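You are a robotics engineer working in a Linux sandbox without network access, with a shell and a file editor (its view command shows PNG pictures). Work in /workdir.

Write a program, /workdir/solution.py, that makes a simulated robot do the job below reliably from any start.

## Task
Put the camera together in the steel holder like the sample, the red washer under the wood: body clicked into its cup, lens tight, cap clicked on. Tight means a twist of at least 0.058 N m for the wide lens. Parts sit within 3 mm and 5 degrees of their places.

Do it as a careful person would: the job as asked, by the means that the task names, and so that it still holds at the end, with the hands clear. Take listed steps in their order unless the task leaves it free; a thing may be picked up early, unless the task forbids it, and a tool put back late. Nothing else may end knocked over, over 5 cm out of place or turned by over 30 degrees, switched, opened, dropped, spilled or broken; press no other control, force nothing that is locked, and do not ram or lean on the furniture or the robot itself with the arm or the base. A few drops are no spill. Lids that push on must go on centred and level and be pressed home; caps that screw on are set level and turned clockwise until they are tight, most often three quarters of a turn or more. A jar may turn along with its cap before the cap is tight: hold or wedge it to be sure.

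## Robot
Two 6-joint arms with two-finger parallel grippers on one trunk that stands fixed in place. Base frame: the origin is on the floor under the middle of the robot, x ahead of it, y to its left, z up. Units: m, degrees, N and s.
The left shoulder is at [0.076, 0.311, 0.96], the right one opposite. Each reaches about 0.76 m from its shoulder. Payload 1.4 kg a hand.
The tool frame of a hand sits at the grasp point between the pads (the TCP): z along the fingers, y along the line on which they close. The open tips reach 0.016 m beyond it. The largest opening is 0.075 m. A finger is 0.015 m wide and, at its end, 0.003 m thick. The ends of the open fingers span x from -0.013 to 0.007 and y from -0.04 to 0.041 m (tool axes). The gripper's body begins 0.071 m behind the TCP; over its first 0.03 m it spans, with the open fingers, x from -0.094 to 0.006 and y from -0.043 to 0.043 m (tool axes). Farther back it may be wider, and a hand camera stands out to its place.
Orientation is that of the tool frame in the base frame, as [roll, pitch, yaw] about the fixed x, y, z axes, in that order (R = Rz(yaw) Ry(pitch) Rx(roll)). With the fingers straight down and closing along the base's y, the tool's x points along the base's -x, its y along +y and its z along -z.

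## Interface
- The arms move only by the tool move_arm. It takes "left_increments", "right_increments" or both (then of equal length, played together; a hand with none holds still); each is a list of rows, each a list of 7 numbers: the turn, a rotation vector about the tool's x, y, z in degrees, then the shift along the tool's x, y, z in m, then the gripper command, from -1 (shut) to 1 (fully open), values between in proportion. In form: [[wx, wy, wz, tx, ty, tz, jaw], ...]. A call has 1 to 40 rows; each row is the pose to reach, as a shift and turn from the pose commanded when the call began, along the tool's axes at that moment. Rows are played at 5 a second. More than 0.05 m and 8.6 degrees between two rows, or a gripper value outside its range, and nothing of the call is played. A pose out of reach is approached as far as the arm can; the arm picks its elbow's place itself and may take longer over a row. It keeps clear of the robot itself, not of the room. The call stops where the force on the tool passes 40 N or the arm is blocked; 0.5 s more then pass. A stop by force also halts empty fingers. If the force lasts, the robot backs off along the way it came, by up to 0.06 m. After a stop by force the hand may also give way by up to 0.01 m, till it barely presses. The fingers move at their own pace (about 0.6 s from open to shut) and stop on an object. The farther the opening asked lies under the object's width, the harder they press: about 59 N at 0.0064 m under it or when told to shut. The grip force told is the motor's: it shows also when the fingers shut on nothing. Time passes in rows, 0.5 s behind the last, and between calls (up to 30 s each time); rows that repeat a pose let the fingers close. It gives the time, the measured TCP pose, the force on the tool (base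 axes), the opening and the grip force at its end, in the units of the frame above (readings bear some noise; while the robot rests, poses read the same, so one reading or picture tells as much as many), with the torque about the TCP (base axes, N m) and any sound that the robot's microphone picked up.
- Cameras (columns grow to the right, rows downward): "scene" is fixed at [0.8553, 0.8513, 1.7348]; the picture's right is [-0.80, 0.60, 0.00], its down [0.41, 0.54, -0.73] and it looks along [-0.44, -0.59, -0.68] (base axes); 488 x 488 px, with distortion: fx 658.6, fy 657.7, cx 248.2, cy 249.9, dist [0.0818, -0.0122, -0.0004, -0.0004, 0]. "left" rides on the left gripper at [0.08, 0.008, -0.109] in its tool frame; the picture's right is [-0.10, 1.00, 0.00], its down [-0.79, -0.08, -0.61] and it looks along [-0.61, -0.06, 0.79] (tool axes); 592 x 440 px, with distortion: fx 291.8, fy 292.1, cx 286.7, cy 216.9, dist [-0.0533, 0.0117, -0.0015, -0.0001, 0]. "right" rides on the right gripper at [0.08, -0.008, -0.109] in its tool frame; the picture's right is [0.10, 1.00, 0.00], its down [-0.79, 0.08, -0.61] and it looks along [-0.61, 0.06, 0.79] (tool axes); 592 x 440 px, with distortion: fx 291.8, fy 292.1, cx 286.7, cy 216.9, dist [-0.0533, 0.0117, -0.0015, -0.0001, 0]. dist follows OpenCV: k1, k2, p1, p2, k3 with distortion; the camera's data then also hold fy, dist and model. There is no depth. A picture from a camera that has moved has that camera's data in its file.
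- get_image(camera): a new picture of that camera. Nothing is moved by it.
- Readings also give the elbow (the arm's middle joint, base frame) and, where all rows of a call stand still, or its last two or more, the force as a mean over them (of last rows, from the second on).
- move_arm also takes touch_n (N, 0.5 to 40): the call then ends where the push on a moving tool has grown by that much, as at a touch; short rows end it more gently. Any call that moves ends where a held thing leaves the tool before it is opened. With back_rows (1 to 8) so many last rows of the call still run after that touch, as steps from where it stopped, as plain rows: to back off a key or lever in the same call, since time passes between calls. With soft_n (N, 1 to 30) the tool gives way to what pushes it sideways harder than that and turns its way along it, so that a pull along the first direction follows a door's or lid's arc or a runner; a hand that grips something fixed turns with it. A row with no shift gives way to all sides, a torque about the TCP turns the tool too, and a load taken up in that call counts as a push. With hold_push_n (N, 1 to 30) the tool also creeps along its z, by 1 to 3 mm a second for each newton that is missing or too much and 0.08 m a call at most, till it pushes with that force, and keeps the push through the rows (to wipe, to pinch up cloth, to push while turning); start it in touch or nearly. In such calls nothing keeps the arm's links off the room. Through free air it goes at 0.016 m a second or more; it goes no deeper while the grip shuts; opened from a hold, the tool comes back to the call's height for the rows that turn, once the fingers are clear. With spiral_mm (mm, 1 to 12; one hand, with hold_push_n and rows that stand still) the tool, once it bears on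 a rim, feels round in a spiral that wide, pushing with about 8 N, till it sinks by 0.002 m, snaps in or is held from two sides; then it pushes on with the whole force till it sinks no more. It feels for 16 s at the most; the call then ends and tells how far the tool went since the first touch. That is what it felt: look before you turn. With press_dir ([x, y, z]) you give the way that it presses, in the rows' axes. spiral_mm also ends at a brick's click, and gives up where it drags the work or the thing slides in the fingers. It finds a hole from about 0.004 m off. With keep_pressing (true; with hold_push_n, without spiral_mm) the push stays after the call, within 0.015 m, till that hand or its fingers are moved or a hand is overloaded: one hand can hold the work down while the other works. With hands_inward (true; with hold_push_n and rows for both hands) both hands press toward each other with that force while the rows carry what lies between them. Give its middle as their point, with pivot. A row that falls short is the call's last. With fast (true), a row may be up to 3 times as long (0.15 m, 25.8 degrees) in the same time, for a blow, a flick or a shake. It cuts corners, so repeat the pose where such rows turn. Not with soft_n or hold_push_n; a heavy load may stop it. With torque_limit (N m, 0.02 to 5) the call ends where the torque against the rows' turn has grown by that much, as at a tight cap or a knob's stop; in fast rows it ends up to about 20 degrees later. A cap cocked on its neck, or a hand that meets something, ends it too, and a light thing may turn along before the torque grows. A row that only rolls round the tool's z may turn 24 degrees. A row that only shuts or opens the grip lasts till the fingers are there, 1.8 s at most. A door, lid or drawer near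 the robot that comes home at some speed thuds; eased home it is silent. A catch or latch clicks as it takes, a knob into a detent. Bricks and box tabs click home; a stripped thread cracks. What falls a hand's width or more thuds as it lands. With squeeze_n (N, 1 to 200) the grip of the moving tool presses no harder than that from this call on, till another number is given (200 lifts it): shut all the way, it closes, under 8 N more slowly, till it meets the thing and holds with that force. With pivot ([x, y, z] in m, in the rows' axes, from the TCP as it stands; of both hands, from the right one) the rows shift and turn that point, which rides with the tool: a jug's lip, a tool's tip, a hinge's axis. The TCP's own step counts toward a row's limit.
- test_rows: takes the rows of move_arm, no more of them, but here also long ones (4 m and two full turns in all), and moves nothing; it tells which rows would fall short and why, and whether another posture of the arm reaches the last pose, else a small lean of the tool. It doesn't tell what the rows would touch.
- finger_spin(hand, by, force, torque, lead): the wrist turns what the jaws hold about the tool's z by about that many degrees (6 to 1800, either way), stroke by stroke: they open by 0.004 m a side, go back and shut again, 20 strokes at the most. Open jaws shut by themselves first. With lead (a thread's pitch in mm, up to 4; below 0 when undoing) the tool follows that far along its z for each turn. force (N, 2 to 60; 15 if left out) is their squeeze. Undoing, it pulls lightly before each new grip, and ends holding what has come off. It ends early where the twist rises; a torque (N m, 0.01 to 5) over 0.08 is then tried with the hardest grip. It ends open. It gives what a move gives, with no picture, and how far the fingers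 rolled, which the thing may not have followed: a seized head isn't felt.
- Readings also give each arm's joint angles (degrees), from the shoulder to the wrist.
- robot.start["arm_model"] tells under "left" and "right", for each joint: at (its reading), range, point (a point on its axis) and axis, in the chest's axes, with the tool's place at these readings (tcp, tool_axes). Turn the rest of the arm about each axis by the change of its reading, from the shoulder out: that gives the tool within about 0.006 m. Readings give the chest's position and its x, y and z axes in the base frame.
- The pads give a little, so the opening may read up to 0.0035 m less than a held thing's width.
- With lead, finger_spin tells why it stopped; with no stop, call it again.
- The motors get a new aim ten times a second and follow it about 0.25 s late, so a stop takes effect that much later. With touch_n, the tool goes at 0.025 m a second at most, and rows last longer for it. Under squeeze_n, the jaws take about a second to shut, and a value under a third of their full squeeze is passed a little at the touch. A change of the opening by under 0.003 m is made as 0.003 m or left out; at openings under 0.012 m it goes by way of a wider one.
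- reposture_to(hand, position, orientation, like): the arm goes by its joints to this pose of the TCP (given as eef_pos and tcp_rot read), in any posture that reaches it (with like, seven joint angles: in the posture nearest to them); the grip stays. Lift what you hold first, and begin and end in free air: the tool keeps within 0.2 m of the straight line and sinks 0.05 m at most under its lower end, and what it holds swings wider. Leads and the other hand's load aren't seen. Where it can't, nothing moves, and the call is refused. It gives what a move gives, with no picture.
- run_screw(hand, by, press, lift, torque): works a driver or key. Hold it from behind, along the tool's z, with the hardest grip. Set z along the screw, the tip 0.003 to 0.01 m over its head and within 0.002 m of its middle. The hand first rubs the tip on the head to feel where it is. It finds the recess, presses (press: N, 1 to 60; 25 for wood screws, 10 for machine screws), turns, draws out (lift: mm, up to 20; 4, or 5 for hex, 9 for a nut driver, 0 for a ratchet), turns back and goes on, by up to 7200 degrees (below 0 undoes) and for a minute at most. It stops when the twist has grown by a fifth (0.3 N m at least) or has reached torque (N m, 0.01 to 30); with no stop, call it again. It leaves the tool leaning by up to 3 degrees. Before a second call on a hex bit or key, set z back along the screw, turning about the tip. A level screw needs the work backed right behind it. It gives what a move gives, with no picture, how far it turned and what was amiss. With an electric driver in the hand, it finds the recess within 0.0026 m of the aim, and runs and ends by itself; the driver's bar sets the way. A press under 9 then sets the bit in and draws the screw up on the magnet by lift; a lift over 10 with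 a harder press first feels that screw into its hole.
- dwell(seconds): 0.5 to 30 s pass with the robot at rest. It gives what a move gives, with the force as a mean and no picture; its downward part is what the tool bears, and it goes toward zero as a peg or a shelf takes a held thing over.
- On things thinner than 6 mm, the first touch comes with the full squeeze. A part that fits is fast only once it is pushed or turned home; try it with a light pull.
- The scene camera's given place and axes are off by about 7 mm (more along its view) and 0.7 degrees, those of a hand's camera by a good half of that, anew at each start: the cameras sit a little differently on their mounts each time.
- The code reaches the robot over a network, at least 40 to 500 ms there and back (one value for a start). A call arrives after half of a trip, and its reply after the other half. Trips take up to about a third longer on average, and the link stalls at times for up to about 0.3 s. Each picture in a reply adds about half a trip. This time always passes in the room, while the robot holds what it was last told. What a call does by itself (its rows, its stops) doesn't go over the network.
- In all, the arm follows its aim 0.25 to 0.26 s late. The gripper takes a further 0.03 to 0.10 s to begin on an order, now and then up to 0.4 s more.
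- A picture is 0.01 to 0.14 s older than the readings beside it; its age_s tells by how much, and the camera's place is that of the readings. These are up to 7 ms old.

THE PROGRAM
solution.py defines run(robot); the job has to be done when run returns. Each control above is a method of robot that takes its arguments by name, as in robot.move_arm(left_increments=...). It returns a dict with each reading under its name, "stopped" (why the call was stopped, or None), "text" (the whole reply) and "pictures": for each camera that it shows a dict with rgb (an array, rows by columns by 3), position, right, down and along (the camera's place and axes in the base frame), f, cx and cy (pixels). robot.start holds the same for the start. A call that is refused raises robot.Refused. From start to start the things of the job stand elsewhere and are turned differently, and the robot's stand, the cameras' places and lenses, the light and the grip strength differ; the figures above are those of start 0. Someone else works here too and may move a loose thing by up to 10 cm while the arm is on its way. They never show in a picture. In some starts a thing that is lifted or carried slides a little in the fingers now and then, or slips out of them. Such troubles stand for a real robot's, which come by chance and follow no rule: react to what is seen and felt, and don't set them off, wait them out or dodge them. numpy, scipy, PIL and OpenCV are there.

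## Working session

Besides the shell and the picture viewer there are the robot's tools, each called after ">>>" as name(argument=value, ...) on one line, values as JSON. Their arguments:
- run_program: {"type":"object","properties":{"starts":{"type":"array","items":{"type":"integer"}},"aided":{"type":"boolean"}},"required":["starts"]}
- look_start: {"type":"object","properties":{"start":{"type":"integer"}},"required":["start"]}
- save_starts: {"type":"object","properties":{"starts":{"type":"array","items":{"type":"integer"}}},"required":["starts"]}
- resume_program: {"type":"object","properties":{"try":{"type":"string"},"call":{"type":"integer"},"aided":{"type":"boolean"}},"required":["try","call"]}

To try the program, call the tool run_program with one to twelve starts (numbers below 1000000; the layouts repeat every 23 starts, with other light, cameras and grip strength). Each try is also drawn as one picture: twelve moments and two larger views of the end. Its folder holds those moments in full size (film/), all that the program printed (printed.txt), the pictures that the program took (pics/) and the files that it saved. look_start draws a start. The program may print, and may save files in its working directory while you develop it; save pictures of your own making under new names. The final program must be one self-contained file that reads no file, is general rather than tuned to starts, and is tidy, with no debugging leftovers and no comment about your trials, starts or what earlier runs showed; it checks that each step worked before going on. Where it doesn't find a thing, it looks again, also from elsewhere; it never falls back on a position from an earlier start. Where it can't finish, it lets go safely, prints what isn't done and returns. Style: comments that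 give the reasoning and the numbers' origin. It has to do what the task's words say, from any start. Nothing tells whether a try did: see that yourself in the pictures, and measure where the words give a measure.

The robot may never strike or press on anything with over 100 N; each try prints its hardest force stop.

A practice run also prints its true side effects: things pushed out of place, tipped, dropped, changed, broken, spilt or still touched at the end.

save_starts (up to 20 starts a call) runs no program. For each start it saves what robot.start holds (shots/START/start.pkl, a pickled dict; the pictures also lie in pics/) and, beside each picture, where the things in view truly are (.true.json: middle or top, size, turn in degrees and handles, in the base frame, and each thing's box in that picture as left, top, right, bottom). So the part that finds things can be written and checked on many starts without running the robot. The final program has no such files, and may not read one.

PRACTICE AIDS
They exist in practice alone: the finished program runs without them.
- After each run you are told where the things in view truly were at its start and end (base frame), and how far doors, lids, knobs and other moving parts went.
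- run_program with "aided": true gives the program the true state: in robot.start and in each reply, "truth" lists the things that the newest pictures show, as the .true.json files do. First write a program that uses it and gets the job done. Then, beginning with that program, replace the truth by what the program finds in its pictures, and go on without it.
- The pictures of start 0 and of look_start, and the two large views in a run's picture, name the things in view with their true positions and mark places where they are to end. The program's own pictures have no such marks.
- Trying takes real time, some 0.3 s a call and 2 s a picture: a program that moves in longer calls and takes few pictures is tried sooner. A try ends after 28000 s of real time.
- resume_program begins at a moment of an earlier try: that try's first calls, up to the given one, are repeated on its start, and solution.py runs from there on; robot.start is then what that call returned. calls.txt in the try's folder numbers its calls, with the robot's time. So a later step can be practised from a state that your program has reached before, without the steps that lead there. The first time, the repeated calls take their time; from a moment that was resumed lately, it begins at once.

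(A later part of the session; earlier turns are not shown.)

```bash
cd /workdir && cmp solution.py keep/sol_051.py && echo same && diff -r keep/src_051 src; wc -l src/*.py solution.py
```

```text
same
diff -r keep/src_051/f_plan.py src/f_plan.py
276,278c276,279
<     leaning hand round it. Gives the side and the tool's poses in the holder for the widest clockwise swing."""
<     # Where the pads' ends are (mm): on the body's barrel, or on the lens.
<     height = 82 if name == "body" else SEATS["lens"] + 9
---
>     leaning hand round it. Gives the side, the tool's poses in the holder for the widest clockwise swing, and the
>     width between the pads."""
>     # Where the pads' ends are (mm), and on what: the body is held by its barrel.
>     height, solid = (82, SHAPES[name][2]) if name == "body" else (SEATS[name] + 9, SHAPES[name][0])
292c293
<                 best = SimpleNamespace(worth=worth, side=side, tools=tools[run])
---
>                 best = SimpleNamespace(worth=worth, side=side, tools=tools[run], width=2 * solid.r)
diff -r keep/src_051/h_job.py src/h_job.py
367c367
<         hand, width = self.use(plan.side), 2 * SHAPES["body"][2].r
---
>         hand, width = self.use(plan.side), plan.width
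404a405,433
>     def try_pull(self, name):
>         """A click can go unheard, so a part that has been pressed in silence is lifted by some 5 mm and set back.
>         It is fast if the picture agrees better with all under it having come up too than with its having come alone."""
>         world, plan = self.world, plan_strokes(self.world, name)
>         hand, tool = self.use(plan.side), world.pose("holder") @ plan.tools[len(plan.tools) // 2]
>         self.come_to(tool, plan.width)
>         self.pinch(name, tool, plan.width, 15)
>         start, worths = hand.pose(), []
>         # The soft arm has to be led against the weight, which is 2 N at the most.
>         for load in (0, 0.5, 1, 1.5, 2):
>             if (hand.pose() - start)[2, 3] < 4 * MM:
>                 hand.arm.load = load
>                 hand.line(shifted(start, 6 * MM * UP), hand.CREEP, free=False)
>         self.loosen_stack()
>         picture, state, cov = world.picture(hand.side), world.state, world.cov
>         for lowest in ("cup", name):
>             world.state, world.cov = {**state, lowest: shifted(state[lowest], (hand.pose() - start)[2, 3] * UP)}, cov.copy()
>             world.doubt(lowest, spread_of([1, 1, 0.5], 1))
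>             world.fit(picture, ["board", "holder"])
>             worths.append(judged(world, picture, "wood" if name == "cap" else "cup").worth)
>         world.state, world.cov, hand.arm.load = state, cov, 0
>         trace("pull", name, (hand.pose() - start)[2, 3] / MM, *worths)
>         hand.line(start, hand.CREEP, free=False)
>         hand.fingers(plan.width + 10 * MM)
>         hand.draw_back()
>         self.loosen_stack()
>         self.inspect(name, self.has_snapped(name))
>         return worths[0] > worths[1] + 0.1
> 
409c438
<         hand, width = self.use(plan.side), 2 * SHAPES["lens"][0].r
---
>         hand, width = self.use(plan.side), plan.width
   399 src/a_geom.py
    73 src/b_kit.py
   225 src/c_arm.py
   233 src/d_world.py
   295 src/e_find.py
   296 src/f_plan.py
   149 src/g_hand.py
   570 src/h_job.py
    11 src/z_main.py
  2207 solution.py
  4458 total
```

```bash
cd /workdir && cat src/h_job.py src/z_main.py
```

```text
# ---------------------------------------------------------------- the job

# Squeeze (N) on each part, and its weight (N), which the soft arm has to be led against.
SQUEEZES = {"cup": 25, "body": 50, "washer": 18, "wood": 50, "plate": 20, "lens": 20, "cap": 12}
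WEIGHTS = {"cup": 0.2, "body": 0.4, "washer": 0, "wood": 1.0, "plate": 0.2, "lens": 0.15, "cap": 0}
# How far over its seat (mm) a part may rest until it is clicked or screwed down; the body, if on the uprights.
PROUD = {"body": 4, "lens": 2.8, "cap": 1}
# Places on the board (m) to look at. The first four cover the board and the table just before it.
VIEWS = [(-0.08, 0.22), (-0.07, 0.02), (-0.07, -0.02), (-0.08, -0.2), (-0.12, 0.33), (0.06, 0.3), (-0.14, 0.1), (0.07, 0.1),
         (-0.14, -0.1), (-0.12, -0.32), (0.07, -0.07), (0.04, -0.33)]
# How a held part may have slid between the pads since the last picture (mm, degrees): as a rule, and at worst.
SEATED = spread_of([0.3, 0.3, 0.4], [0.1, 0.1, 1])
CREPT, SLID = spread_of([0.7, 0.05, 0.7], [0.2, 1.5, 0.2]), spread_of([6, 0.3, 6], [2, 15, 2])


class Job:
    def __init__(self, robot):
        left, right = Arm(robot, "left"), Arm(robot, "right")
        left.other, right.other = right, left
        self.world = World(robot, {"left": left, "right": right})
        self.hands = {side: Hand(self.world, side) for side in SIDES}
        self.hand, self.done = self.hands["left"], []
        # How far the lens has been turned on its thread (degrees).
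        self.turned = 0
        # Whether the part wouldn't go in as it is held now.
        self.bad_grip = False

    def use(self, side):
        """The hand that works next; the other one waits out at its side. A watching hand came last and leaves first."""
        self.other().park()
        self.hand = self.hands[side]
        self.other().park()
        return self.hand

    def other(self):
        return self.hands[self.hand.arm.other.side]

    def loose(self):
        return [name for name in SEATS if name not in self.world.built() and name != self.hand.held]

    def has_snapped(self, name):
        return name in ("body", "cap") and self.world.told("snap") > 0

    # ------------------------------------------------------------ looking

    def survey(self):
        world = self.world
        for hand in self.hands.values():
            hand.arm.jump(hand.rest)
            hand.parked = not hand.arm.adrift
        if not any(find_board(world, world.picture(camera)) for camera in ("scene", "scene", "left", "right")):
            raise Stuck("the kit board is nowhere to be seen")
        for x, y in VIEWS[:4]:
            self.view(carry(world.pose("board"), [x, y, 0]), 0.28, 30)
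        for name in SEATS:
            self.comb(name, 0.26, 30)

    def view(self, target, distance, slope, aside=0, least=1.15):
        """Looks at a place, by the hand on that half of the board if it can, and updates all loose parts in sight."""
        across = carry(inverse(self.world.pose("board")), target)[1]
        for side in sorted(SIDES, key=lambda side: -SIDES[side] * across):
            tool = view_pose(self.world, side, target, distance, slope, aside)
            if tool is not None:
                hand = self.use(side)
                hand.arm.opening = OPEN
                hand.go(tool)
                review(self.world, hand.look(), self.loose(), least)
                return

    def comb(self, name, *manner):
        """Looks at one place after the other until a part is found, always nearest to where it seems to be."""
        world, seen = self.world, []
        places = [carry(world.pose("board"), [x, y, 0]) for x, y in VIEWS]
        while places and name not in world.state:
            lead = world.leads.get(name, places[0])
            places.sort(key=lambda place: np.linalg.norm(place - lead))
            is_new = name in world.leads and all(np.linalg.norm(lead - place) > 30 * MM for place in seen)
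            seen.append(lead if is_new else places.pop(0))
            self.view(seen[-1], *manner)

    def locate(self, name):
        """Combs the board, then again from other angles and with less asked of the match, and looks on the stack."""
        for manner in [(0.26, 30), (0.2, 40, 30, 1.0), (0.3, 20, -30, 1.0)]:
            self.comb(name, *manner)
        if name not in self.world.state:
            self.view(carry(self.world.pose("holder"), seat(name)[:3, 3]), 0.2, 45)
            self.inspect(name)
        if name not in self.world.state:
            raise Stuck(f"the {name} is nowhere to be seen")

    def sight_held(self):
        """Measures how the part sits in the fingers, with the other hand's camera too if that is watching.
        A slide that one camera can't see the other can, so each gets to have the first word on it."""
        world, name = self.world, self.hand.held
        if not self.hand.holds():
            raise Lost(f"the {name} has slipped out")
        pictures = [hand.look() for hand in (self.hand, self.other()) if not hand.parked]
        # Between the uprights the cup is too much in their shade for the other hand, but they guide it anyway.
        guided = name == "cup" and self.over_holder(name) and self.height_of(name) < TOPS[name] - 8
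        pictures = pictures[:1] if guided else pictures
        state, cov, accounts = world.state, world.cov, []
        for slide, order, handicap in [(CREPT, 1, 0), (SLID, 1, 0.1), (SLID, -1, 0.1)][:len(pictures) + 1]:
            world.state, world.cov = state, cov.copy()
            world.doubt(name, slide)
            for height in (0, TOPS[name] - self.height_of(name)) * bool(guided):
                world.confine(name, "holder", height * MM * UP, 0, GATES[name][0][1] * MM)
            worth, best = -handicap * len(pictures), 0
            for picture in pictures[::order]:
                fit = judged(world, picture, name, 4)
                worth += fit.worth
                if fit.score > 0.3:
                    world.adopt(fit)
                    best = max(best, fit.score)
            accounts.append(SimpleNamespace(worth=worth, score=best, state=world.state, cov=world.cov))
        best = max(accounts, key=lambda account: account.worth)
        world.adopt(best)
        trace("held", name, *accounts)
        if not best.score:
            raise Lost(f"the {name} can't be made out between the fingers")
        if name == "cup":
            orient_cup(world, pictures[0])

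    def watch(self):
        """The hand that holds a part sees it from one side only, so the other hand comes to look from across:
        at flat parts from higher up, for edge-on they show too little."""
        world, other = self.world, self.other()
        target = carry(world.pose("holder"), 85 * MM * UP)
        sight = heading(target - world.pose(self.hand.side + " camera")[:3, 3])
        aside = wrapped(sight + 90 - heading(target - other.arm.base), 180)
        slope = 72 if self.hand.held in ("cup", "body") else 58
        tool = view_pose(world, other.side, target, 0.22, slope, aside, crowded=True)
        trace("watch", sight, None if tool is None else heading(tool[:3, 2]))
        if tool is not None:
            other.arm.opening = OPEN
            with contextlib.suppress(Lost):
                other.go(tool)

    def inspect(self, name, fast=False):
        """After letting go over the holder: is the part down on its seat, perched above it, or gone?
        One that has been heard or felt to come fast is on its seat, and the picture only tells where exactly."""
        world, bearer = self.world, BEARERS[name]
        world.forget(name)
        picture = self.hand.look()
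        home, proud = inverse(seat(bearer)) @ seat(name), PROUD.get(name, 0) * MM
        if fast:
            world.put(name, bearer, home, SEATED + spread_of([0, 0, 0.6], 0), local=True)
            world.fit(picture, [name])
            trace("inspect", name, "fast")
            return
        starts = [(shifted(home, above * UP), spread_of([0.7, 0.7, 1], [1, 1, 3]), 0.1) for above in {0, proud}]
        starts += [(shifted(home, proud * UP + above * MM * UP), spread_of([3, 3, 4], [8, 8, 6]), 0)
                   for above in np.arange(4, TOPS[name] - SEATS[name] + 5, 6)]
        best = best_of(world, picture, name, bearer, starts, whole=False)
        if best.worth < 0.6:
            trace("inspect", name, best)
            world.leads[name], world.fallen = world.pose("holder")[:3, 3], name
            return
        off = twist_between(home, best.where)
        if np.linalg.norm(off[:3] - np.clip(off[2], 0, proud) * UP) < 2.2 * MM and np.linalg.norm(off[3:5]) < 4 * DEG:
            # A seated part is upright, and the body fills its cup.
            off[3:5], off[:2] = 0, off[:2] * (name != "body")
            world.put(name, bearer, twisted(home, off), SEATED, local=True)
            if proud:
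                world.doubt(name, spread_of([0, 0, 2], 0))
                world.fit(picture, [name])
        else:
            world.put(name, "board", world.pose(bearer) @ best.where, spread_of(1.5, 3))
        trace("inspect", name, best, off)

    # ------------------------------------------------------------ taking and putting

    def grip_on(self, name, move):
        """The planned grip on the part as it is now known to lie, turned as little as its symmetry allows."""
        turns = pose(np.zeros(3), spins(2, np.arange(0, 360, 1 if SYMMETRY[name] is ROUND else 180)))
        tools = self.world.pose(name) @ turns @ move.grip
        return tools[np.argmax((tools[:, :3, :3] * move.take[:3, :3]).sum((1, 2)))]

    def take(self, name, move):
        """Comes in on the part in three steps with a look at each, and stops short if it no longer lies as planned."""
        world, hand = self.world, self.use(move.side)
        hand.arm.opening = min(move.width + COMING, OPEN)
        hand.go(hand.backed(move.take))
        for back in (0.018, 0, None):
            picture = hand.look()
            if back:
                review(world, picture, [other for other in self.loose() if other != name])
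            worth = refresh(world, picture, name)
            trace("take", name, worth)
            if worth < 0.75:
                world.lose(name)
                raise Lost(f"the {name} isn't where it was")
            grip = self.grip_on(name, move)
            off = twist_between(move.take, grip)
            if np.linalg.norm(off[:3]) > 7 * MM or np.linalg.norm(off[3:]) > 7 * DEG:
                raise Lost(f"the {name} lies otherwise than was thought")
            if back is not None:
                hand.line(shifted(grip, back * way_back(grip)), 0.6 * hand.SLOW)
        if np.linalg.norm(twist_between(hand.pose(), grip)[:3]) > 12 * MM:
            raise Lost(f"something keeps the hand from the {name}")
        hand.settle(grip, carry(grip, PAD_END), 1.2 * MM, 3)
        lay = inverse(hand.pose()) @ grip @ inverse(move.grip)
        hand.fingers(0, squeeze_n=SQUEEZES[name])
        # The pads give, so the width reads up to 3.5 mm short.
        if not -4 * MM < hand.arm.width - move.width < 1.5 * MM:
            raise Lost(f"the fingers didn't close on the {name}")
        # The pads centre the part and square it up; along them it stays as it lay.
        planned, centre = inverse(move.grip), carry(move.grip, PAD_END)
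        held = shifted(planned, (carry(lay, centre) - carry(planned, centre)) * [1, 0, 1])
        world.put(name, hand.side, held, spread_of([1.5, 0.3, 1.5], [0.7, 2.5, 0.7]), local=True)
        hand.held, hand.held_width, hand.arm.load = name, hand.arm.width, WEIGHTS[name]
        self.bad_grip = False
        hand.shift(0.025 * UP, 0.6 * hand.SLOW, free=False)
        self.sight_held()

    def let_go(self):
        """The part counts as the hand's until that is clear of it, so that it is looked for if the hand is stopped."""
        hand = self.hand
        hand.fingers(hand.arm.width + LEAVING + 1 * MM)
        hand.arm.load = 0
        hand.draw_back()
        hand.held = None

    def still_fits(self, name, move):
        """Raises if the part has slid so far in the fingers, or the holder on the board, that the move has to be
        planned anew. A small slide is enough where the hand has little room at the move's end."""
        world, held = self.world, self.world.state[name]
        end = move.put @ inverse(move.grip)
        if move.final and np.linalg.norm((end - world.pose("holder"))[:2, 3]) > 12 * MM:
            raise Lost("the holder has been moved")
        room = hand_gaps(obstacles(world, [name]), (end @ inverse(held))[None], self.hand.arm.width)[0]
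        if (np.linalg.norm(carry(held @ move.grip, PAD_END) - PAD_END) > 5 * MM or angle_between(held[:3, 2], move.grip[2, :3]) > 6
                or room < -0.5 * MM):
            raise Lost(f"the {name} has slid in the fingers")

    def put_down(self, name, move):
        world, hand = self.world, self.hand
        rest = move.put @ inverse(move.grip)
        self.other().park()
        hand.go(shifted(move.put, 0.025 * UP))
        self.sight_held()
        self.still_fits(name, move)
        hand.line(shifted(rest, 5 * MM * UP) @ inverse(world.state[name]), 0.6 * hand.SLOW)
        self.sight_held()
        hand.line(shifted(rest, -1 * MM * UP) @ inverse(world.state[name]), hand.CREEP, free=False)
        self.let_go()
        world.put(name, "board", rest, spread_of([3, 3, 0.5], [1, 1, 5]))
        review(world, hand.look(), [name])

    def over_seat(self, name, height):
        """The tool's pose that puts the held part upright on its bearer's axis, its origin at height (mm)."""
        world, bearer = self.world, BEARERS[name]
        holder = world.pose("holder")
        part, stack = inverse(holder) @ world.pose(name), inverse(holder) @ world.pose(bearer)
        yaw = heading((turn(np.cross(part[:3, 2], UP)) @ part[:3, :3])[:, 0])
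        if SYMMETRY[name] is HALF_TURN:
            yaw -= wrapped(yaw - heading(seat(name)[:3, 0]), 180)
        centre = stack[:3, 3] + stack[:3, 2] * (height * MM - stack[2, 3])
        return holder @ pose(centre, about_z(yaw)) @ inverse(world.state[name])

    def height_of(self, name):
        return (inverse(self.world.pose("holder")) @ self.world.pose(name))[2, 3] / MM

    def over_holder(self, name):
        return np.linalg.norm((self.world.pose(name) - self.world.pose("holder"))[:2, 3]) < 30 * MM

    def line_up(self, name, move, gate, aside, tolerance):
        """Looks and corrects in turn until the part is 4 mm over a gate, on the shoulder's arc through it."""
        world, hand = self.world, self.hand
        for looks in range(5):
            arc = hand.arc(world.pose(name)[:3, 3])
            goal, before = shifted(self.over_seat(name, gate), aside + 4 * MM * arc / arc[2]), hand.arm.joints
            if np.linalg.norm(twist_between(hand.pose(), goal)[:3]) > 6 * MM:
                hand.line(goal, hand.CREEP, free=False)
            hand.settle(goal, carry(goal, world.state[name][:3, 3]), tolerance, along=arc)
< truncated 30 characters >arm.joints:
                break
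            self.sight_held()
            self.still_fits(name, move)

    def pass_gate(self, name, move, gate, play):
        """Lowers the part just past a narrow place. If it catches there, the soft arm merely rests on it, and rubs
        round by as much as the pictures may err (2 mm). Failing that it is lifted and tried a little to each side.
        Only the body's flange may be left on the uprights, as what it needs is a turn; the result is then False."""
        world, hand = self.world, self.hand

        def is_through():
            self.sight_held()
            self.still_fits(name, move)
            trace("gate", name, gate, self.height_of(name))
            return self.height_of(name) < gate - 2

        for aside in np.array([(0, 0, 0), (0, 0, 0), (-1, 0, 0), (0, 1, 0), (0, -1, 0), (1, 0, 0)]) * 1.5 * MM:
            self.line_up(name, move, gate, aside, np.clip(0.6 * play, 0.6, 1.5) * MM)
            hand.dip(world.pose(name)[:3, 3], (self.height_of(name) - gate + 4.5) * MM)
            if is_through():
                return True
            hand.rub(aside + (self.over_seat(name, gate - 4.5) @ world.state[name] - world.pose(name))[:3, 3], 2 * MM)
            self.loosen_stack()
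            if is_through():
                return True
            if name == "body" and self.height_of(name) < SEATS[name] + PROUD[name] + 2:
                return False
            hand.dip(world.pose(name)[:3, 3], (self.height_of(name) - gate - 4) * MM)
            self.sight_held()
        self.bad_grip = True
        raise Lost(f"the {name} won't go in")

    def put_in(self, name, move):
        hand, bottom = self.hand, SEATS[name] + RELEASES[name]
        self.loosen_stack()
        self.other().park()
        hand.go(shifted(move.put, (TOPS[name] + 8 - bottom) * MM * UP))
        self.watch()
        self.sight_held()
        self.still_fits(name, move)
        self.turned = 0
        is_in = all(self.pass_gate(name, move, gate, play) for gate, play in GATES[name])
        self.other().park()
        if is_in and name == "body":
            self.click_body()
        elif is_in and self.height_of(name) > bottom + 1:
            hand.line(self.over_seat(name, bottom), hand.CREEP, free=False)
        self.let_go()
        self.loosen_stack()
        self.inspect(name, self.has_snapped(name))

    def loosen_stack(self):
        """The holder stands loose on the board, and each part has some play in it: a touch may have moved them.
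        Left alone, the cup stands upright within 0.6 mm of the pocket's middle."""
        world = self.world
        world.doubt("holder", spread_of([0.7, 0.7, 0], [0, 0, 0.4]))
        for name in world.built():
            world.put(name, BEARERS[name], seat(name) if name == "cup" else world.state[name], SEATED, local=True)

    # ------------------------------------------------------------ making parts fast

    def click_body(self):
        """The body is pressed while still in the grip, which guides it; its catch takes some 15 N."""
        self.hand.shift((SEATS["body"] - self.height_of("body")) * MM * UP, self.hand.CREEP, free=False)
        for force in (18, 21, 24, 27, 30):
            if not self.has_snapped("body"):
                self.hand.arm.press(force)
                trace("press", force)

    def come_to(self, tool, width):
        """Brings the open fingers round a part of the stack."""
        hand = self.hand
        hand.arm.opening = width + 10 * MM
        hand.go(shifted(tool, 0.03 * way_back(tool)))
        hand.look()
        hand.line(shifted(tool, 3 * MM * UP), 0.6 * hand.SLOW)

    def pinch(self, name, tool, width, squeeze):
        hand = self.hand
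        hand.settle(tool, carry(tool, PAD_END), 0.8 * MM, 3)
        hand.fingers(0, squeeze_n=squeeze)
        if not -4 * MM < hand.arm.width - width < 1.5 * MM:
            raise Lost(f"the fingers didn't close on the {name}")

    def turn_body(self):
        """No picture shows where the flange's flats are if the body has rolled in the fingers, or has lain on the
        flange's round. So it is turned by a good half turn, slowly and led down by 4 mm. It sinks between the uprights
        as its flats come by, and from then on the pads slip, at about 0.1 N m."""
        world, plan = self.world, plan_strokes(self.world, "body")
        hand, width = self.use(plan.side), plan.width
        self.come_to(world.pose("holder") @ plan.tools[0], width)
        for _ in range(int(200 / strides(plan.tools)[1].sum()) + 1):
            self.loosen_stack()
            hand.look()
            tools = world.pose("holder") @ plan.tools
            self.pinch("body", tools[0], width, 15)
            hand.move(world.postures(hand.side, shifted(tools, -4 * MM * UP)), hand.SLOW, free=False)
            hand.fingers(width + 10 * MM)
            hand.move(world.postures(hand.side, tools[::-1]), hand.BRISK)
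            trace("turned", "body")
        hand.draw_back()

    def press_top(self, name, forces):
        """Presses on the middle of a part's top with the shut fingertips, harder each time, until it snaps."""
        world, tip = self.world, np.array([6, 0, 15.5]) * MM
        plan = plan_strokes(world, name)
        hand, axes = self.use(plan.side), (world.pose("holder") @ plan.tools[len(plan.tools) // 2])[:3, :3]

        def above(height):
            return pose(carry(world.pose(name), [0, 0, HULLS[name][:, 2].max() + height]) - axes @ tip, axes)

        hand.go(above(25 * MM))
        hand.fingers(0, squeeze_n=20)
        hand.look()
        hand.line(above(4 * MM), 0.6 * hand.SLOW)
        hand.look()
        hand.settle(above(4 * MM), carry(above(4 * MM), tip), 0.8 * MM)
        hand.line(above(0), hand.CREEP, free=False)
        for force in forces:
            if not self.has_snapped(name):
                hand.arm.press(force)
                trace("press", force)
        hand.draw_back()
        self.loosen_stack()
        hand.fingers(OPEN)
        self.inspect(name, self.has_snapped(name))

    def try_pull(self, name):
        """A click can go unheard, so a part that has been pressed in silence is lifted by some 5 mm and set back.
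        It is fast if the picture agrees better with all under it having come up too than with its having come alone."""
        world, plan = self.world, plan_strokes(self.world, name)
        hand, tool = self.use(plan.side), world.pose("holder") @ plan.tools[len(plan.tools) // 2]
        self.come_to(tool, plan.width)
        self.pinch(name, tool, plan.width, 15)
        start, worths = hand.pose(), []
        # The soft arm has to be led against the weight, which is 2 N at the most.
        for load in (0, 0.5, 1, 1.5, 2):
            if (hand.pose() - start)[2, 3] < 4 * MM:
                hand.arm.load = load
                hand.line(shifted(start, 6 * MM * UP), hand.CREEP, free=False)
        self.loosen_stack()
        picture, state, cov = world.picture(hand.side), world.state, world.cov
        for lowest in ("cup", name):
            world.state, world.cov = {**state, lowest: shifted(state[lowest], (hand.pose() - start)[2, 3] * UP)}, cov.copy()
            world.doubt(lowest, spread_of([1, 1, 0.5], 1))
            world.fit(picture, ["board", "holder"])
            worths.append(judged(world, picture, "wood" if name == "cap" else "cup").worth)
        world.state, world.cov, hand.arm.load = state, cov, 0
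        trace("pull", name, (hand.pose() - start)[2, 3] / MM, *worths)
        hand.line(start, hand.CREEP, free=False)
        hand.fingers(plan.width + 10 * MM)
        hand.draw_back()
        self.loosen_stack()
        self.inspect(name, self.has_snapped(name))
        return worths[0] > worths[1] + 0.1

    def tighten_lens(self):
        """Turns the lens clockwise stroke by stroke until it is felt to be tight. Its thread (1 mm a turn) takes
        1080 degrees, and 24 more bring the 0.058 N m asked for. The pads slip at 0.12 to 0.2 N m, which spares it."""
        world, plan = self.world, plan_strokes(self.world, "lens")
        hand, width = self.use(plan.side), plan.width

        def arc():
            tools = shifted(world.pose("holder") @ plan.tools, world.pose("lens")[:3, 3] - carry(world.pose("holder"), seat("lens")[:3, 3]))
            # The last strokes are of 45 degrees, or slipping pads would walk off the lens.
            return tools[:10] if self.turned > 1020 else tools

        twists, felt, late = [0.02], [], []
        self.come_to(arc()[0], width)
        while True:
            self.loosen_stack()
            hand.look()
            tools = arc()
            self.pinch("lens", tools[0], width, SQUEEZES["lens"])
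            # One call for the whole stroke: the growth of the torque is counted from each call's start.
            start = hand.pose()
            stopped = hand.arm.follow(world.postures(hand.side, tools[1:]), 0.029, torque_limit=0.12 if any(felt[-1:]) else 0.08)
            swing = -twist_between(start, hand.pose())[5] / DEG
            self.turned += swing
            world.state["lens"] = shifted(world.state["lens"], -swing / 360 * MM * UP * (self.turned < 1100))
            # The motors' friction can hide the rise from the robot's stop. It then shows at the stroke's end,
            # against the free strokes' readings, which scatter by 0.04 N m.
            rise = hand.arm.twist - np.median(twists[:8])
            felt.append(bool(stopped) or rise > 0.07)
            twists.append(hand.arm.twist)
            if self.turned > 1100 and not stopped:
                late.append(rise)
            hand.fingers(width + 10 * MM)
            trace("stroke", self.turned, stopped, twists[-1], felt[-1])
            if stopped and "torque" not in stopped and "left the tool" not in stopped:
                raise Lost(stopped)
            # Friction can also feign a rise, so it has to be felt twice, and before the thread's end four times.
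            # The mean of five strokes scatters less than half as much, so a smaller rise can be told in it.
            if (sum(felt[-3:]) >= 2 and self.turned > 1150) or sum(felt[-5:]) >= 4 or (len(late) >= 5 and np.mean(late[-5:]) > 0.045):
                break
            if self.turned > 2400:
                raise Stuck("the lens turns without getting tight")
            reached = np.argmax((tools[:, :3, :3] * hand.pose()[:3, :3]).sum((1, 2)))
            hand.move(world.postures(hand.side, tools[reached::-1]), hand.BRISK)
        hand.draw_back()
        self.loosen_stack()
        self.inspect("lens", fast=self.turned > 1100)
        if self.turned > 1100 or ("lens" in world.built() and self.height_of("lens") < SEATS["lens"] + 0.3 * PROUD["lens"]):
            self.done.append("lens")

    # ------------------------------------------------------------ one part after the other

    def advance(self, name):
        """The next step for a part, from whatever state it is in."""
        world, hand = self.world, self.hand
        if name in world.built():
            if name == "lens":
                self.tighten_lens()
            elif name == "cap" and not self.has_snapped(name):
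                self.press_top(name, (10, 14, 18, 22, 26))
            elif name == "body" and not self.has_snapped(name):
                self.turn_body()
                self.press_top(name, (18, 22, 26, 30))
            else:
                self.done.append(name)
        elif name not in world.state:
            self.locate(name)
        else:
            move = plan_move(world, name, hand.held and hand.side, hand.held_width, 200 * bool(hand.held and self.bad_grip))
            trace("plan", name, move)
            if move is None:
                raise Stuck(f"there is no way to take the {name} from where it lies")
            if not hand.held:
                self.take(name, move)
                self.still_fits(name, move)
            (self.put_in if move.final else self.put_down)(name, move)

    def recover(self, name, again):
        """Gets the hand clear after a mishap. What it no longer holds has to be looked for again."""
        world, hand = self.world, self.hand
        self.other().park()
        hand.fingers(hand.arm.opening)
        if hand.holds() and not self.has_snapped(name):
            depth = (TOPS[name] - self.height_of(name)) * self.over_holder(name)
            # A thin ring that has tipped on the body would jam if pulled; let go, it can only slide on down.
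            if depth < 2 or not (again or name in POSTS):
                hand.shift(max(depth + 8, 0) * MM * UP, hand.CREEP, free=False)
                return
        dropped = hand.held
        hand.fingers(max(hand.arm.opening, max(hand.arm.width, hand.held_width if dropped else 0) + LEAVING))
        hand.held, hand.arm.load = None, 0
        if dropped:
            world.lose(name)
            world.fallen = name
        try:
            hand.draw_back()
        except Lost:
            # A second try has the fingers wider open. If that is stopped as well, the next move seeks another way out.
            if not again:
                raise
        if name in world.built() or (dropped and np.linalg.norm(world.leads[name] - world.pose("holder")[:3, 3]) < 60 * MM):
            self.loosen_stack()
            self.inspect(name, self.has_snapped(name) or (name == "lens" and self.turned > 1100))

    def install(self, name):
        self.world.mishaps, self.world.fallen = [], None
        for arm in self.world.arms.values():
            arm.reports = []
        troubles = 0
        for _ in range(24):
            try:
                if troubles:
                    self.recover(name, troubles > 1)
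                    troubles = 0
                self.advance(name)
            except Lost as trouble:
                print(f"{name}: {trouble}")
                self.world.mishaps.append(self.hand.pose())
                troubles += 1
            if name in self.done:
                return
        raise Stuck(f"the {name} couldn't be fitted")

    def withdraw(self):
        """Leaves nothing in the fingers and both hands at rest, however far the job has got."""
        world, hand, name = self.world, self.hand, self.hand.held
        with contextlib.suppress(Lost):
            if name:
                self.recover(name, False)
            move = hand.held and plan_move(world, name, hand.side, hand.held_width, np.inf)
            if move:
                self.put_down(name, move)
        with contextlib.suppress(Lost):
            if hand.held:
                self.let_go()
        for each in (hand, self.other()):
            with contextlib.suppress(Lost):
                each.park()


def run(robot):
    job = Job(robot)
    try:
        job.survey()
        for name in SEATS:
            job.install(name)
    except (Stuck, Lost) as trouble:
        print(f"Giving up: {trouble}. Not done:", ", ".join(name for name in SEATS if name not in job.done))
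    job.withdraw()
```

```bash
cd /workdir && mkdir -p keep/src_pull && cp src/* keep/src_pull/ && cp keep/src_051/* src/ && cat src/b_kit.py src/c_arm.py && cat tools/pull2.py tools/build.sh && grep -n "def told" -A6 src/d_world.py
```

```text
# ---------------------------------------------------------------- the kit
# Sizes (mm) were measured by fitting these shapes to close pictures. A part's origin is the middle of its
# lower face as it sits in the finished camera; the board's and the holder's lie in the board's top face.

TABLE_HEIGHT = 0.750
BOARD_HEIGHT = 0.758

SHAPES = {
    "cup": [Solid("dark", 0.1, 35.65, r=15.4), Solid("black", 35.55, 35.75, r=10.9), Solid("black", 0, 0.2, r=6.5)],
    "body": [Solid("dark", 0, 23, r=9.9), Solid("dark", 23, 27.9, r=17.25, hy=15.4),
             Solid("dark", 27.9, 62.4, r=11), Solid("black", 62.4, 78, r=8.2)],
    "washer": [Solid("red", 0, 4, r=19, bore=11.7)],
    "wood": [Solid("wood", 0, 35, hx=25, hy=55, bore=12.2)],
    "plate": [Solid("brass", 0, 4, r=23, bore=9)],
    "lens": [Solid("dark", 0, 12.2, r=14.8), Solid("steel", 12.2, 14, r=14.6, traced=False),
             Solid("dark", 14, 14.2, r=13)],
    "cap": [Solid("blue", 0, 11.6, r=17.3)],
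}
# The parts in the order of assembly, each with the height of its origin in the holder (from the sample).
SEATS = {"cup": 12, "body": 25, "washer": 53, "wood": 57, "plate": 92, "lens": 96, "cap": 105}
# What each part is centred by.
BEARERS = {"cup": "holder", "body": "cup", "washer": "body", "wood": "body", "plate": "body", "lens": "body", "cap": "lens"}
# The two rings are kept on short posts on the board, 7 mm up.
POSTS = {"washer": (-55, 205), "plate": (40, 210)}
POST_HEIGHT = 7

CUP_RINGS = np.array([7, 15, 23])
# Points along each part's edges.
HULLS = {name: np.vstack([solid.edges(np.zeros(3), 10 * MM)[0] for solid in SHAPES[name]]) for name in SEATS}


def seat(name):
    """A part's pose in the holder. The flats of the body's flange face the two uprights."""
    return pose([0, 0, SEATS.get(name, 0) * MM], about_z(90 if name == "body" else 0))


def resting_poses(name):
    """The ways a part can lie still on a level face at the origin, each with a cost for being unsteady."""
    def all_round(height, tilt, along, cost):
        return [(pose([0, 0, height * MM], about_z(towards) @ spins(0, tilt)) @ pose([0, 0, -along * MM]), cost)
                for towards in range(0, 360, 15)]

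    if name == "body":
        # It lies on a flat of its flange and on the end of its thread, 7 degrees from level.
        return all_round(15.4, 97.4, 27.9, 0)
    if name == "wood":
        return all_round(0, 0, 0, 0) + all_round(55, 90, 17.5, 3) + all_round(55, -90, 17.5, 3)
    return [(np.eye(4), 0)] + (all_round(15.4, 90, 18, 2) if name == "cup" else [])


def sample_shape():
    """The finished camera, lying on its own base with its wood (middle 74.5 mm up the stack) on edge."""
    lying = pose(np.array([12.2, -6.5, 34.7]) * MM, turn([90 * DEG, 0, 0]) @ about_z(90)) @ pose([0, 0, -74.5 * MM])
    solids = [Solid("pale", 0, 9.4, hx=70, hy=70)]
    for name in SEATS:
        for solid in map(copy.copy, SHAPES[name]):
            solid.frame, solid.traced = lying @ seat(name) @ solid.frame, name == "wood"
            solids.append(solid)
    return solids


SHAPES["sample"] = sample_shape()
SHAPES["holder"] = ([Solid("steel", 0, 12, hx=42, hy=60), Solid("steel", 12, 24.3, hx=25, hy=25),
                     Solid("black", 24.2, 24.35, r=16)]
                    + [Solid("steel", 24.3, 52.7, hx=3.9, hy=9.9, at=(x, 0)) for x in (-20.15, 20.15)]
                    + [Solid("steel", 12, 72, r=3.55, at=(30, y)) for y in (-45, 45)])
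SHAPES["board"] = [Solid("white", -8, 0, hx=125, hy=300), Solid("steel", 0, 24, r=16, bore=11.2, at=(40, 115)),
                   Solid("steel", 0, 10.9, r=11, at=POSTS["washer"], traced=False),
                   Solid("steel", 0, 10.9, r=8.3, at=POSTS["plate"], traced=False)]
# Where the holder and the sample belong on the board; the pictures correct it.
FIXTURES = {"holder": (60, 0), "sample": (48, -190)}


# ---------------------------------------------------------------- the arms
# Joints here are: base turn, shoulder, elbow, wrist pitch, wrist swing, roll (degrees). Link sizes and ranges
# are those of robot.start["arm_model"]. The elbow's lower limit is raised to where the arm is straight.

SIDES = {"left": 1, "right": -1}
UPPER_ARM, FOREARM, WRIST_LINK = 0.264, np.array([0.245, 0, 0.06]), 0.074
TCP_FROM_WRIST = np.array([0.044, 0, 0.1663])
STRAIGHT_ELBOW = np.arctan2(FOREARM[2], FOREARM[0]) / DEG
JOINT_RANGE = np.array([(-110, 110), (-88, 118), (STRAIGHT_ELBOW, 175), (-88, 88), (-88, 88), (-118, 118)])
DOWN = np.diag([-1.0, 1, -1])
OPEN = 0.075


def spins(axis, degrees):
    """Rotation matrices about one coordinate axis, for any array of angles."""
    angle = np.asarray(degrees, float) * DEG
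    out = np.zeros(angle.shape + (3, 3))
    i, j = (axis + 1) % 3, (axis + 2) % 3
    out[..., axis, axis] = 1
    out[..., i, i] = out[..., j, j] = np.cos(angle)
    out[..., j, i], out[..., i, j] = np.sin(angle), -np.sin(angle)
    return out


def leaning(towards, lean):
    """Tool axes with the fingers lifted by lean from straight down towards a heading, closing level."""
    return spins(2, towards) @ spins(1, -np.asarray(lean)) @ DOWN


def chain(base, joints):
    """The tool's pose, and a point and the direction of each joint's axis, for any array of postures."""
    q1, q2, q3, q4, q5, q6 = np.moveaxis(np.asarray(joints, float), -1, 0)
    plane = spins(2, q1)
    shoulder = base + 0.02 * plane[..., 0]
    elbow = shoulder + UPPER_ARM * (plane @ spins(1, q2))[..., 2]
    wrist = elbow + plane @ spins(1, q2 + q3 - 90) @ FOREARM
    pitched = plane @ spins(1, q2 + q3 + q4 - 180)
    cross = wrist - WRIST_LINK * pitched[..., 2]
    axes = pitched @ spins(0, q5) @ spins(2, q6) @ DOWN
    points = np.stack([shoulder - 0.02 * plane[..., 0], shoulder, elbow, wrist, cross, cross], -2)
    lines = np.stack([plane[..., 2]] + 3 * [plane[..., 1]] + [pitched[..., 0], -axes[..., 2]], -2)
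    return pose(cross + axes @ TCP_FROM_WRIST, axes), points, lines


def joint_rates(base, joints):
    """The tool's twist (6 rows) for one degree of each joint (6 columns)."""
    tool, points, lines = chain(base, joints)
    return np.vstack([np.cross(lines, tool[:3, 3] - points).T, lines.T]) * DEG


def solve_joints(base, tools):
    """The elbow-up posture for any array of tool poses; a pose out of reach gives a straight elbow."""
    cross = tools[..., :3, 3] - tools[..., :3, :3] @ TCP_FROM_WRIST - base
    q1 = np.arctan2(cross[..., 1], cross[..., 0]) / DEG
    wrist = spins(2, -q1) @ tools[..., :3, :3] @ DOWN
    pitch = np.arctan2(wrist[..., 0, 2], wrist[..., 2, 2])
    out = np.hypot(cross[..., 0], cross[..., 1]) - 0.02 + WRIST_LINK * np.sin(pitch)
    up = cross[..., 2] + WRIST_LINK * np.cos(pitch)
    fore = np.linalg.norm(FOREARM)
    bend = np.arccos(np.clip((out ** 2 + up ** 2 - UPPER_ARM ** 2 - fore ** 2) / (2 * UPPER_ARM * fore), -1, 1))
    q2 = (np.arctan2(out, up) - np.arctan2(fore * np.sin(bend), UPPER_ARM + fore * np.cos(bend))) / DEG
    q3 = bend / DEG + STRAIGHT_ELBOW
    return np.stack([q1, q2, q3, pitch / DEG + 180 - q2 - q3, -np.arcsin(np.clip(wrist[..., 1, 2], -1, 1)) / DEG,
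                     np.arctan2(wrist[..., 1, 0], wrist[..., 1, 1]) / DEG], -1)


def leeway(joints):
    """Degrees to the nearest joint limit. Near straight, the elbow's degrees buy little reach and count less."""
    room = np.minimum(joints - JOINT_RANGE[:, 0], JOINT_RANGE[:, 1] - joints)
    room[..., 2] = 0.7 * (room[..., 2] - 14)
    return room.min(-1)


def strides(tools):
    """Shift (m) and turn (degrees) from each pose of a row of poses to the next."""
    turns = Rotation.from_matrix(tools[1:, :3, :3] @ tools[:-1, :3, :3].transpose(0, 2, 1)).magnitude() / DEG
    return np.linalg.norm(np.diff(tools[:, :3, 3], axis=0), axis=1), turns


class Lost(Exception):
    """A step didn't work out; the hand has to get clear and begin it anew."""


class Stuck(Exception):
    """The job can't be carried on."""


class Arm:
    """Drives one arm in joint space. Friction keeps each joint at rest within a band round its command, so the
    command leads by the band's edge in the direction of travel; the edges are learnt from every move."""

    # Command less reading (degrees) at which a joint just moves down (first row) or up (second row).
    BAND = np.array([(-0.3, -1.2, -0.5, -0.45, -0.37, -0.4), (0.3, 0.8, 0.42, 0.35, 0.37, 0.4)])
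    # N m per degree, from pressing on the table: 80 N m/rad at the three large joints, 14 at the wrist.
    STIFFNESS = np.array([80, 80, 80, 14, 14, 14]) * DEG
    # The base joint's gear has this much play (degrees) to either side, which its reading doesn't show.
    PLAY = 0.165

    def __init__(self, robot, side):
        self.robot, self.side = robot, side
        self.base = np.array(robot.start["chest position"]) + [0.06, 0.3 * SIDES[side], 0]
        self.band, self.lag, self.joints = self.BAND.copy(), 0.0, None
        self.opening, self.load, self.reports, self.other = OPEN, 0.0, [], None
        self.take(robot.start)
        self.command, self.adrift = self.read, True

    def take(self, reply):
        side = self.side
        self.read = pose(reply[side + "_eef_pos"],
                         Rotation.from_euler("xyz", reply[side + "_tcp_rot"], degrees=True).as_matrix())
        # Angles are rounded to 0.1 degree and the TCP to 0.1 mm; together they fix the joints to about 0.02 degree.
        turn_, shoulder, _, elbow, pitch, swing, roll = reply[side + "_joint angles"]
        rough = np.array([-SIDES[side] * turn_, shoulder, elbow, pitch, SIDES[side] * (swing - 90), SIDES[side] * roll])
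        weights = np.r_[np.full(3, 0.7 / MM), np.full(3, 0.7 / DEG)]
        rates = weights[:, None] * joint_rates(self.base, rough)
        error = weights * twist_between(chain(self.base, rough)[0], self.read)
        before, self.joints = self.joints, rough + np.linalg.solve(rates.T @ rates + np.eye(6), rates.T @ error)
        if before is not None:
            self.lag = np.clip(self.lag + self.joints[0] - before[0], -self.PLAY, self.PLAY)
        self.width, self.squeeze = reply[side + "_width"], reply[side + "_gripper_force"]
        self.twist = reply[side + "_wrist_torque"][2]

    def take_both(self, reply):
        """Every reply tells of both arms, and a stop of either sets both commands to about the measured poses.
        Rows count from the command, so it has to be known exactly, as it is again only after a jump."""
        self.reports += [line for line in reply["text"].split("\n") if line.startswith("heard") or "out of reach" in line]
        for arm in (self, self.other):
            arm.take(reply)
            if reply["stopped"]:
                arm.command, arm.adrift = arm.read, True

    def send(self, poses, **options):
        """One call through the commanded poses. Gives the reason if it was stopped or fell short."""
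        steps = inverse(self.command) @ poses
        jaw = np.full(len(steps), np.clip(2 * self.opening / OPEN - 1, -1, 1))
        rows = np.c_[turn_of(steps[:, :3, :3]) / DEG, steps[:, :3, 3], jaw].round(7)
        try:
            reply = self.robot.move_arm(**{self.side + "_increments": rows.tolist()}, **options)
        except self.robot.Refused as refusal:
            return f"refused: {refusal}"
        self.take_both(reply)
        stopped = reply["stopped"] or ("out of reach" if "out of reach" in reply["text"] else None)
        self.command, self.adrift = (self.read, True) if stopped else (poses[-1], self.adrift)
        return stopped

    def play(self, postures, **options):
        """A joint that would pass its limit stays just short of it, while the others go on.
        Where leads reverse, a step may be too long for one row (0.05 m, 8.6 degrees) and is divided."""
        postures = np.vstack([solve_joints(self.base, self.command), np.clip(postures, *(JOINT_RANGE + [0.3, -0.3]).T)])
        shifts, turns = strides(chain(self.base, postures)[0])
        pieces = np.maximum(shifts / 0.047, turns / 8.2).astype(int) + 1
        rows = np.vstack([np.linspace(a, b, n + 1)[1:] for a, b, n in zip(postures, postures[1:], pieces)])
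        return self.send(chain(self.base, rows[:40])[0], **options) or (self.play(rows[40:], **options) if len(rows) > 40 else None)

    def jump(self, joints):
        """Goes to a posture by the robot's own means, which also fixes the command in absolute terms. Where
        the robot declines that, the command merely stays a little uncertain."""
        goal = chain(self.base, joints)[0]
        angles = Rotation.from_matrix(goal[:3, :3]).as_euler("xyz", degrees=True)
        try:
            reply = self.robot.reposture_to(hand=self.side, position=goal[:3, 3].tolist(), orientation=angles.tolist())
        except self.robot.Refused:
            return
        self.take_both(reply)
        if not reply["stopped"]:
            self.command, self.adrift = goal, False

    def follow(self, way, pace, **options):
        """Moves through a list of postures, easing in and out, at most pace m a row (1 degree counts as 5 mm)."""
        way = np.vstack([self.joints, way])
        shifts, turns = strides(chain(self.base, way)[0])
        run = np.r_[0, np.cumsum(np.maximum(shifts, 5 * MM * turns) + 1e-7)]
        # A cosine profile peaks at 1.57 times its mean. Of a call's 40 rows, 30 are left for the way itself.
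        count = int(np.ceil(1.57 * run[-1] / pace)) + 2
        marks = np.linspace(0, run[-1], count // 30 + 2)
        for start, end in zip(marks, marks[1:]):
            share = (1 - np.cos(np.linspace(0, np.pi, count // (len(marks) - 1) + 2)[1:])) / 2
            part = np.stack([np.interp(start + (end - start) * share, run, column) for column in way.T], 1)
            stopped = self.lead_through(part, **options)
            if stopped:
                return stopped
        return None

    def lead_through(self, way, **options):
        steps = np.diff(np.vstack([self.joints, way]), axis=0)
        moving = np.abs(steps).sum(0) > 0.04
        # The first row takes up the slack, so that all joints set off together. Idle joints rest mid-band,
        # and so do all once they have arrived: there they neither creep nor lean on anything.
        steps, way = steps[[0, *range(len(way)), -1, -1, -1]], np.vstack([self.joints, way, way[[-1, -1, -1]]])
        leads = np.where(moving, np.where(steps > 0, self.band[1], self.band[0]), self.band.mean(0))
        leads[-1] = self.band.mean(0)
        stopped = self.play(way + leads + self.bend(self.load * UP), **options)
        self.missed = moving, (steps[-1] > 0).astype(int), way[-1] - self.joints
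        return stopped

    def bend(self, force):
        """The lead at which the tool exerts a force (base axes)."""
        return joint_rates(self.base, self.joints)[:3].T @ force / DEG / self.STIFFNESS

    def press(self, force):
        """Presses straight down, briefly: the soft joints need a lead of 8 mm a newton, and a lead of over 0.1 m
        that lasts is taken for a blocked arm."""
        rest = self.joints + self.band.mean(0)
        return self.play([rest + self.bend(-share * force * UP) for share in np.array([1, 2, 3, 3, 2, 1, 0, 0]) / 3])

    def learn_band(self):
        """After a move through free air, what a joint has missed its goal by is partly chance and partly an
        error in the band's edge. A change of load shifts both edges alike, so the other edge follows a little.
        The elbow and the wrist's pitch scatter most, and so are slowest to be believed."""
        moving, upward, missed = self.missed
        for j in np.flatnonzero(moving):
            error = np.clip(missed[j], -0.4, 0.4) * (0.1 if j in (2, 3) else 0.25)
            self.band[upward[j], j] += error
            self.band[1 - upward[j], j] += error / 3
        self.band += 0.02 * (self.BAND - self.band)

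    def set_fingers(self, opening, **options):
        """Opens or shuts, and waits until the fingers are there or press on something."""
        self.opening = opening
        for _ in range(3):
            self.send(np.array([self.command] * 2), **options)
            if abs(self.width - opening) < 2 * MM or (self.squeeze > 2 and opening < self.width):
                break

def body(job,r):
    world=job.world; r.limit=3000
    job.hand.held=None; job.inspect('cap')
    for i in range(3): trace('RESULT','cap',job.try_pull('cap'),job.has_snapped('cap'),world.built()[-1])
    job.press_top('cap',(10,14,18))
    for i in range(3): trace('RESULT','cap',job.try_pull('cap'),job.has_snapped('cap'),world.built()[-1])
#!/bin/bash
# build.sh            -> the final program;  build.sh body.py [checkpoint.pkl] -> development program
cd /workdir
if [ -z "$1" ]; then cat src/[a-z]_*.py | grep -vE '^\s*trace\(' | sed 's/, outline=outline))/))/' > solution.py; else cat src/[a-y]_*.py tools/dev.py tools/harness.py "$1" > solution.py; fi
if [ -n "$2" ]; then python3 -c "import sys,zlib,base64; print('\nCHECKPOINT=%r'%base64.b64encode(zlib.compress(open(sys.argv[1],'rb').read())).decode())" "$2" >> solution.py; fi
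python3 -m py_compile solution.py && wc -l solution.py
71:    def told(self, words):
72-        """How often the robot has reported something since work on the present part began."""
73-        return sum(words in line for arm in self.arms.values() for line in arm.reports)
74-
75-    def things(self):
76-        return [name for name in SHAPES if name in self.state]
77-
```

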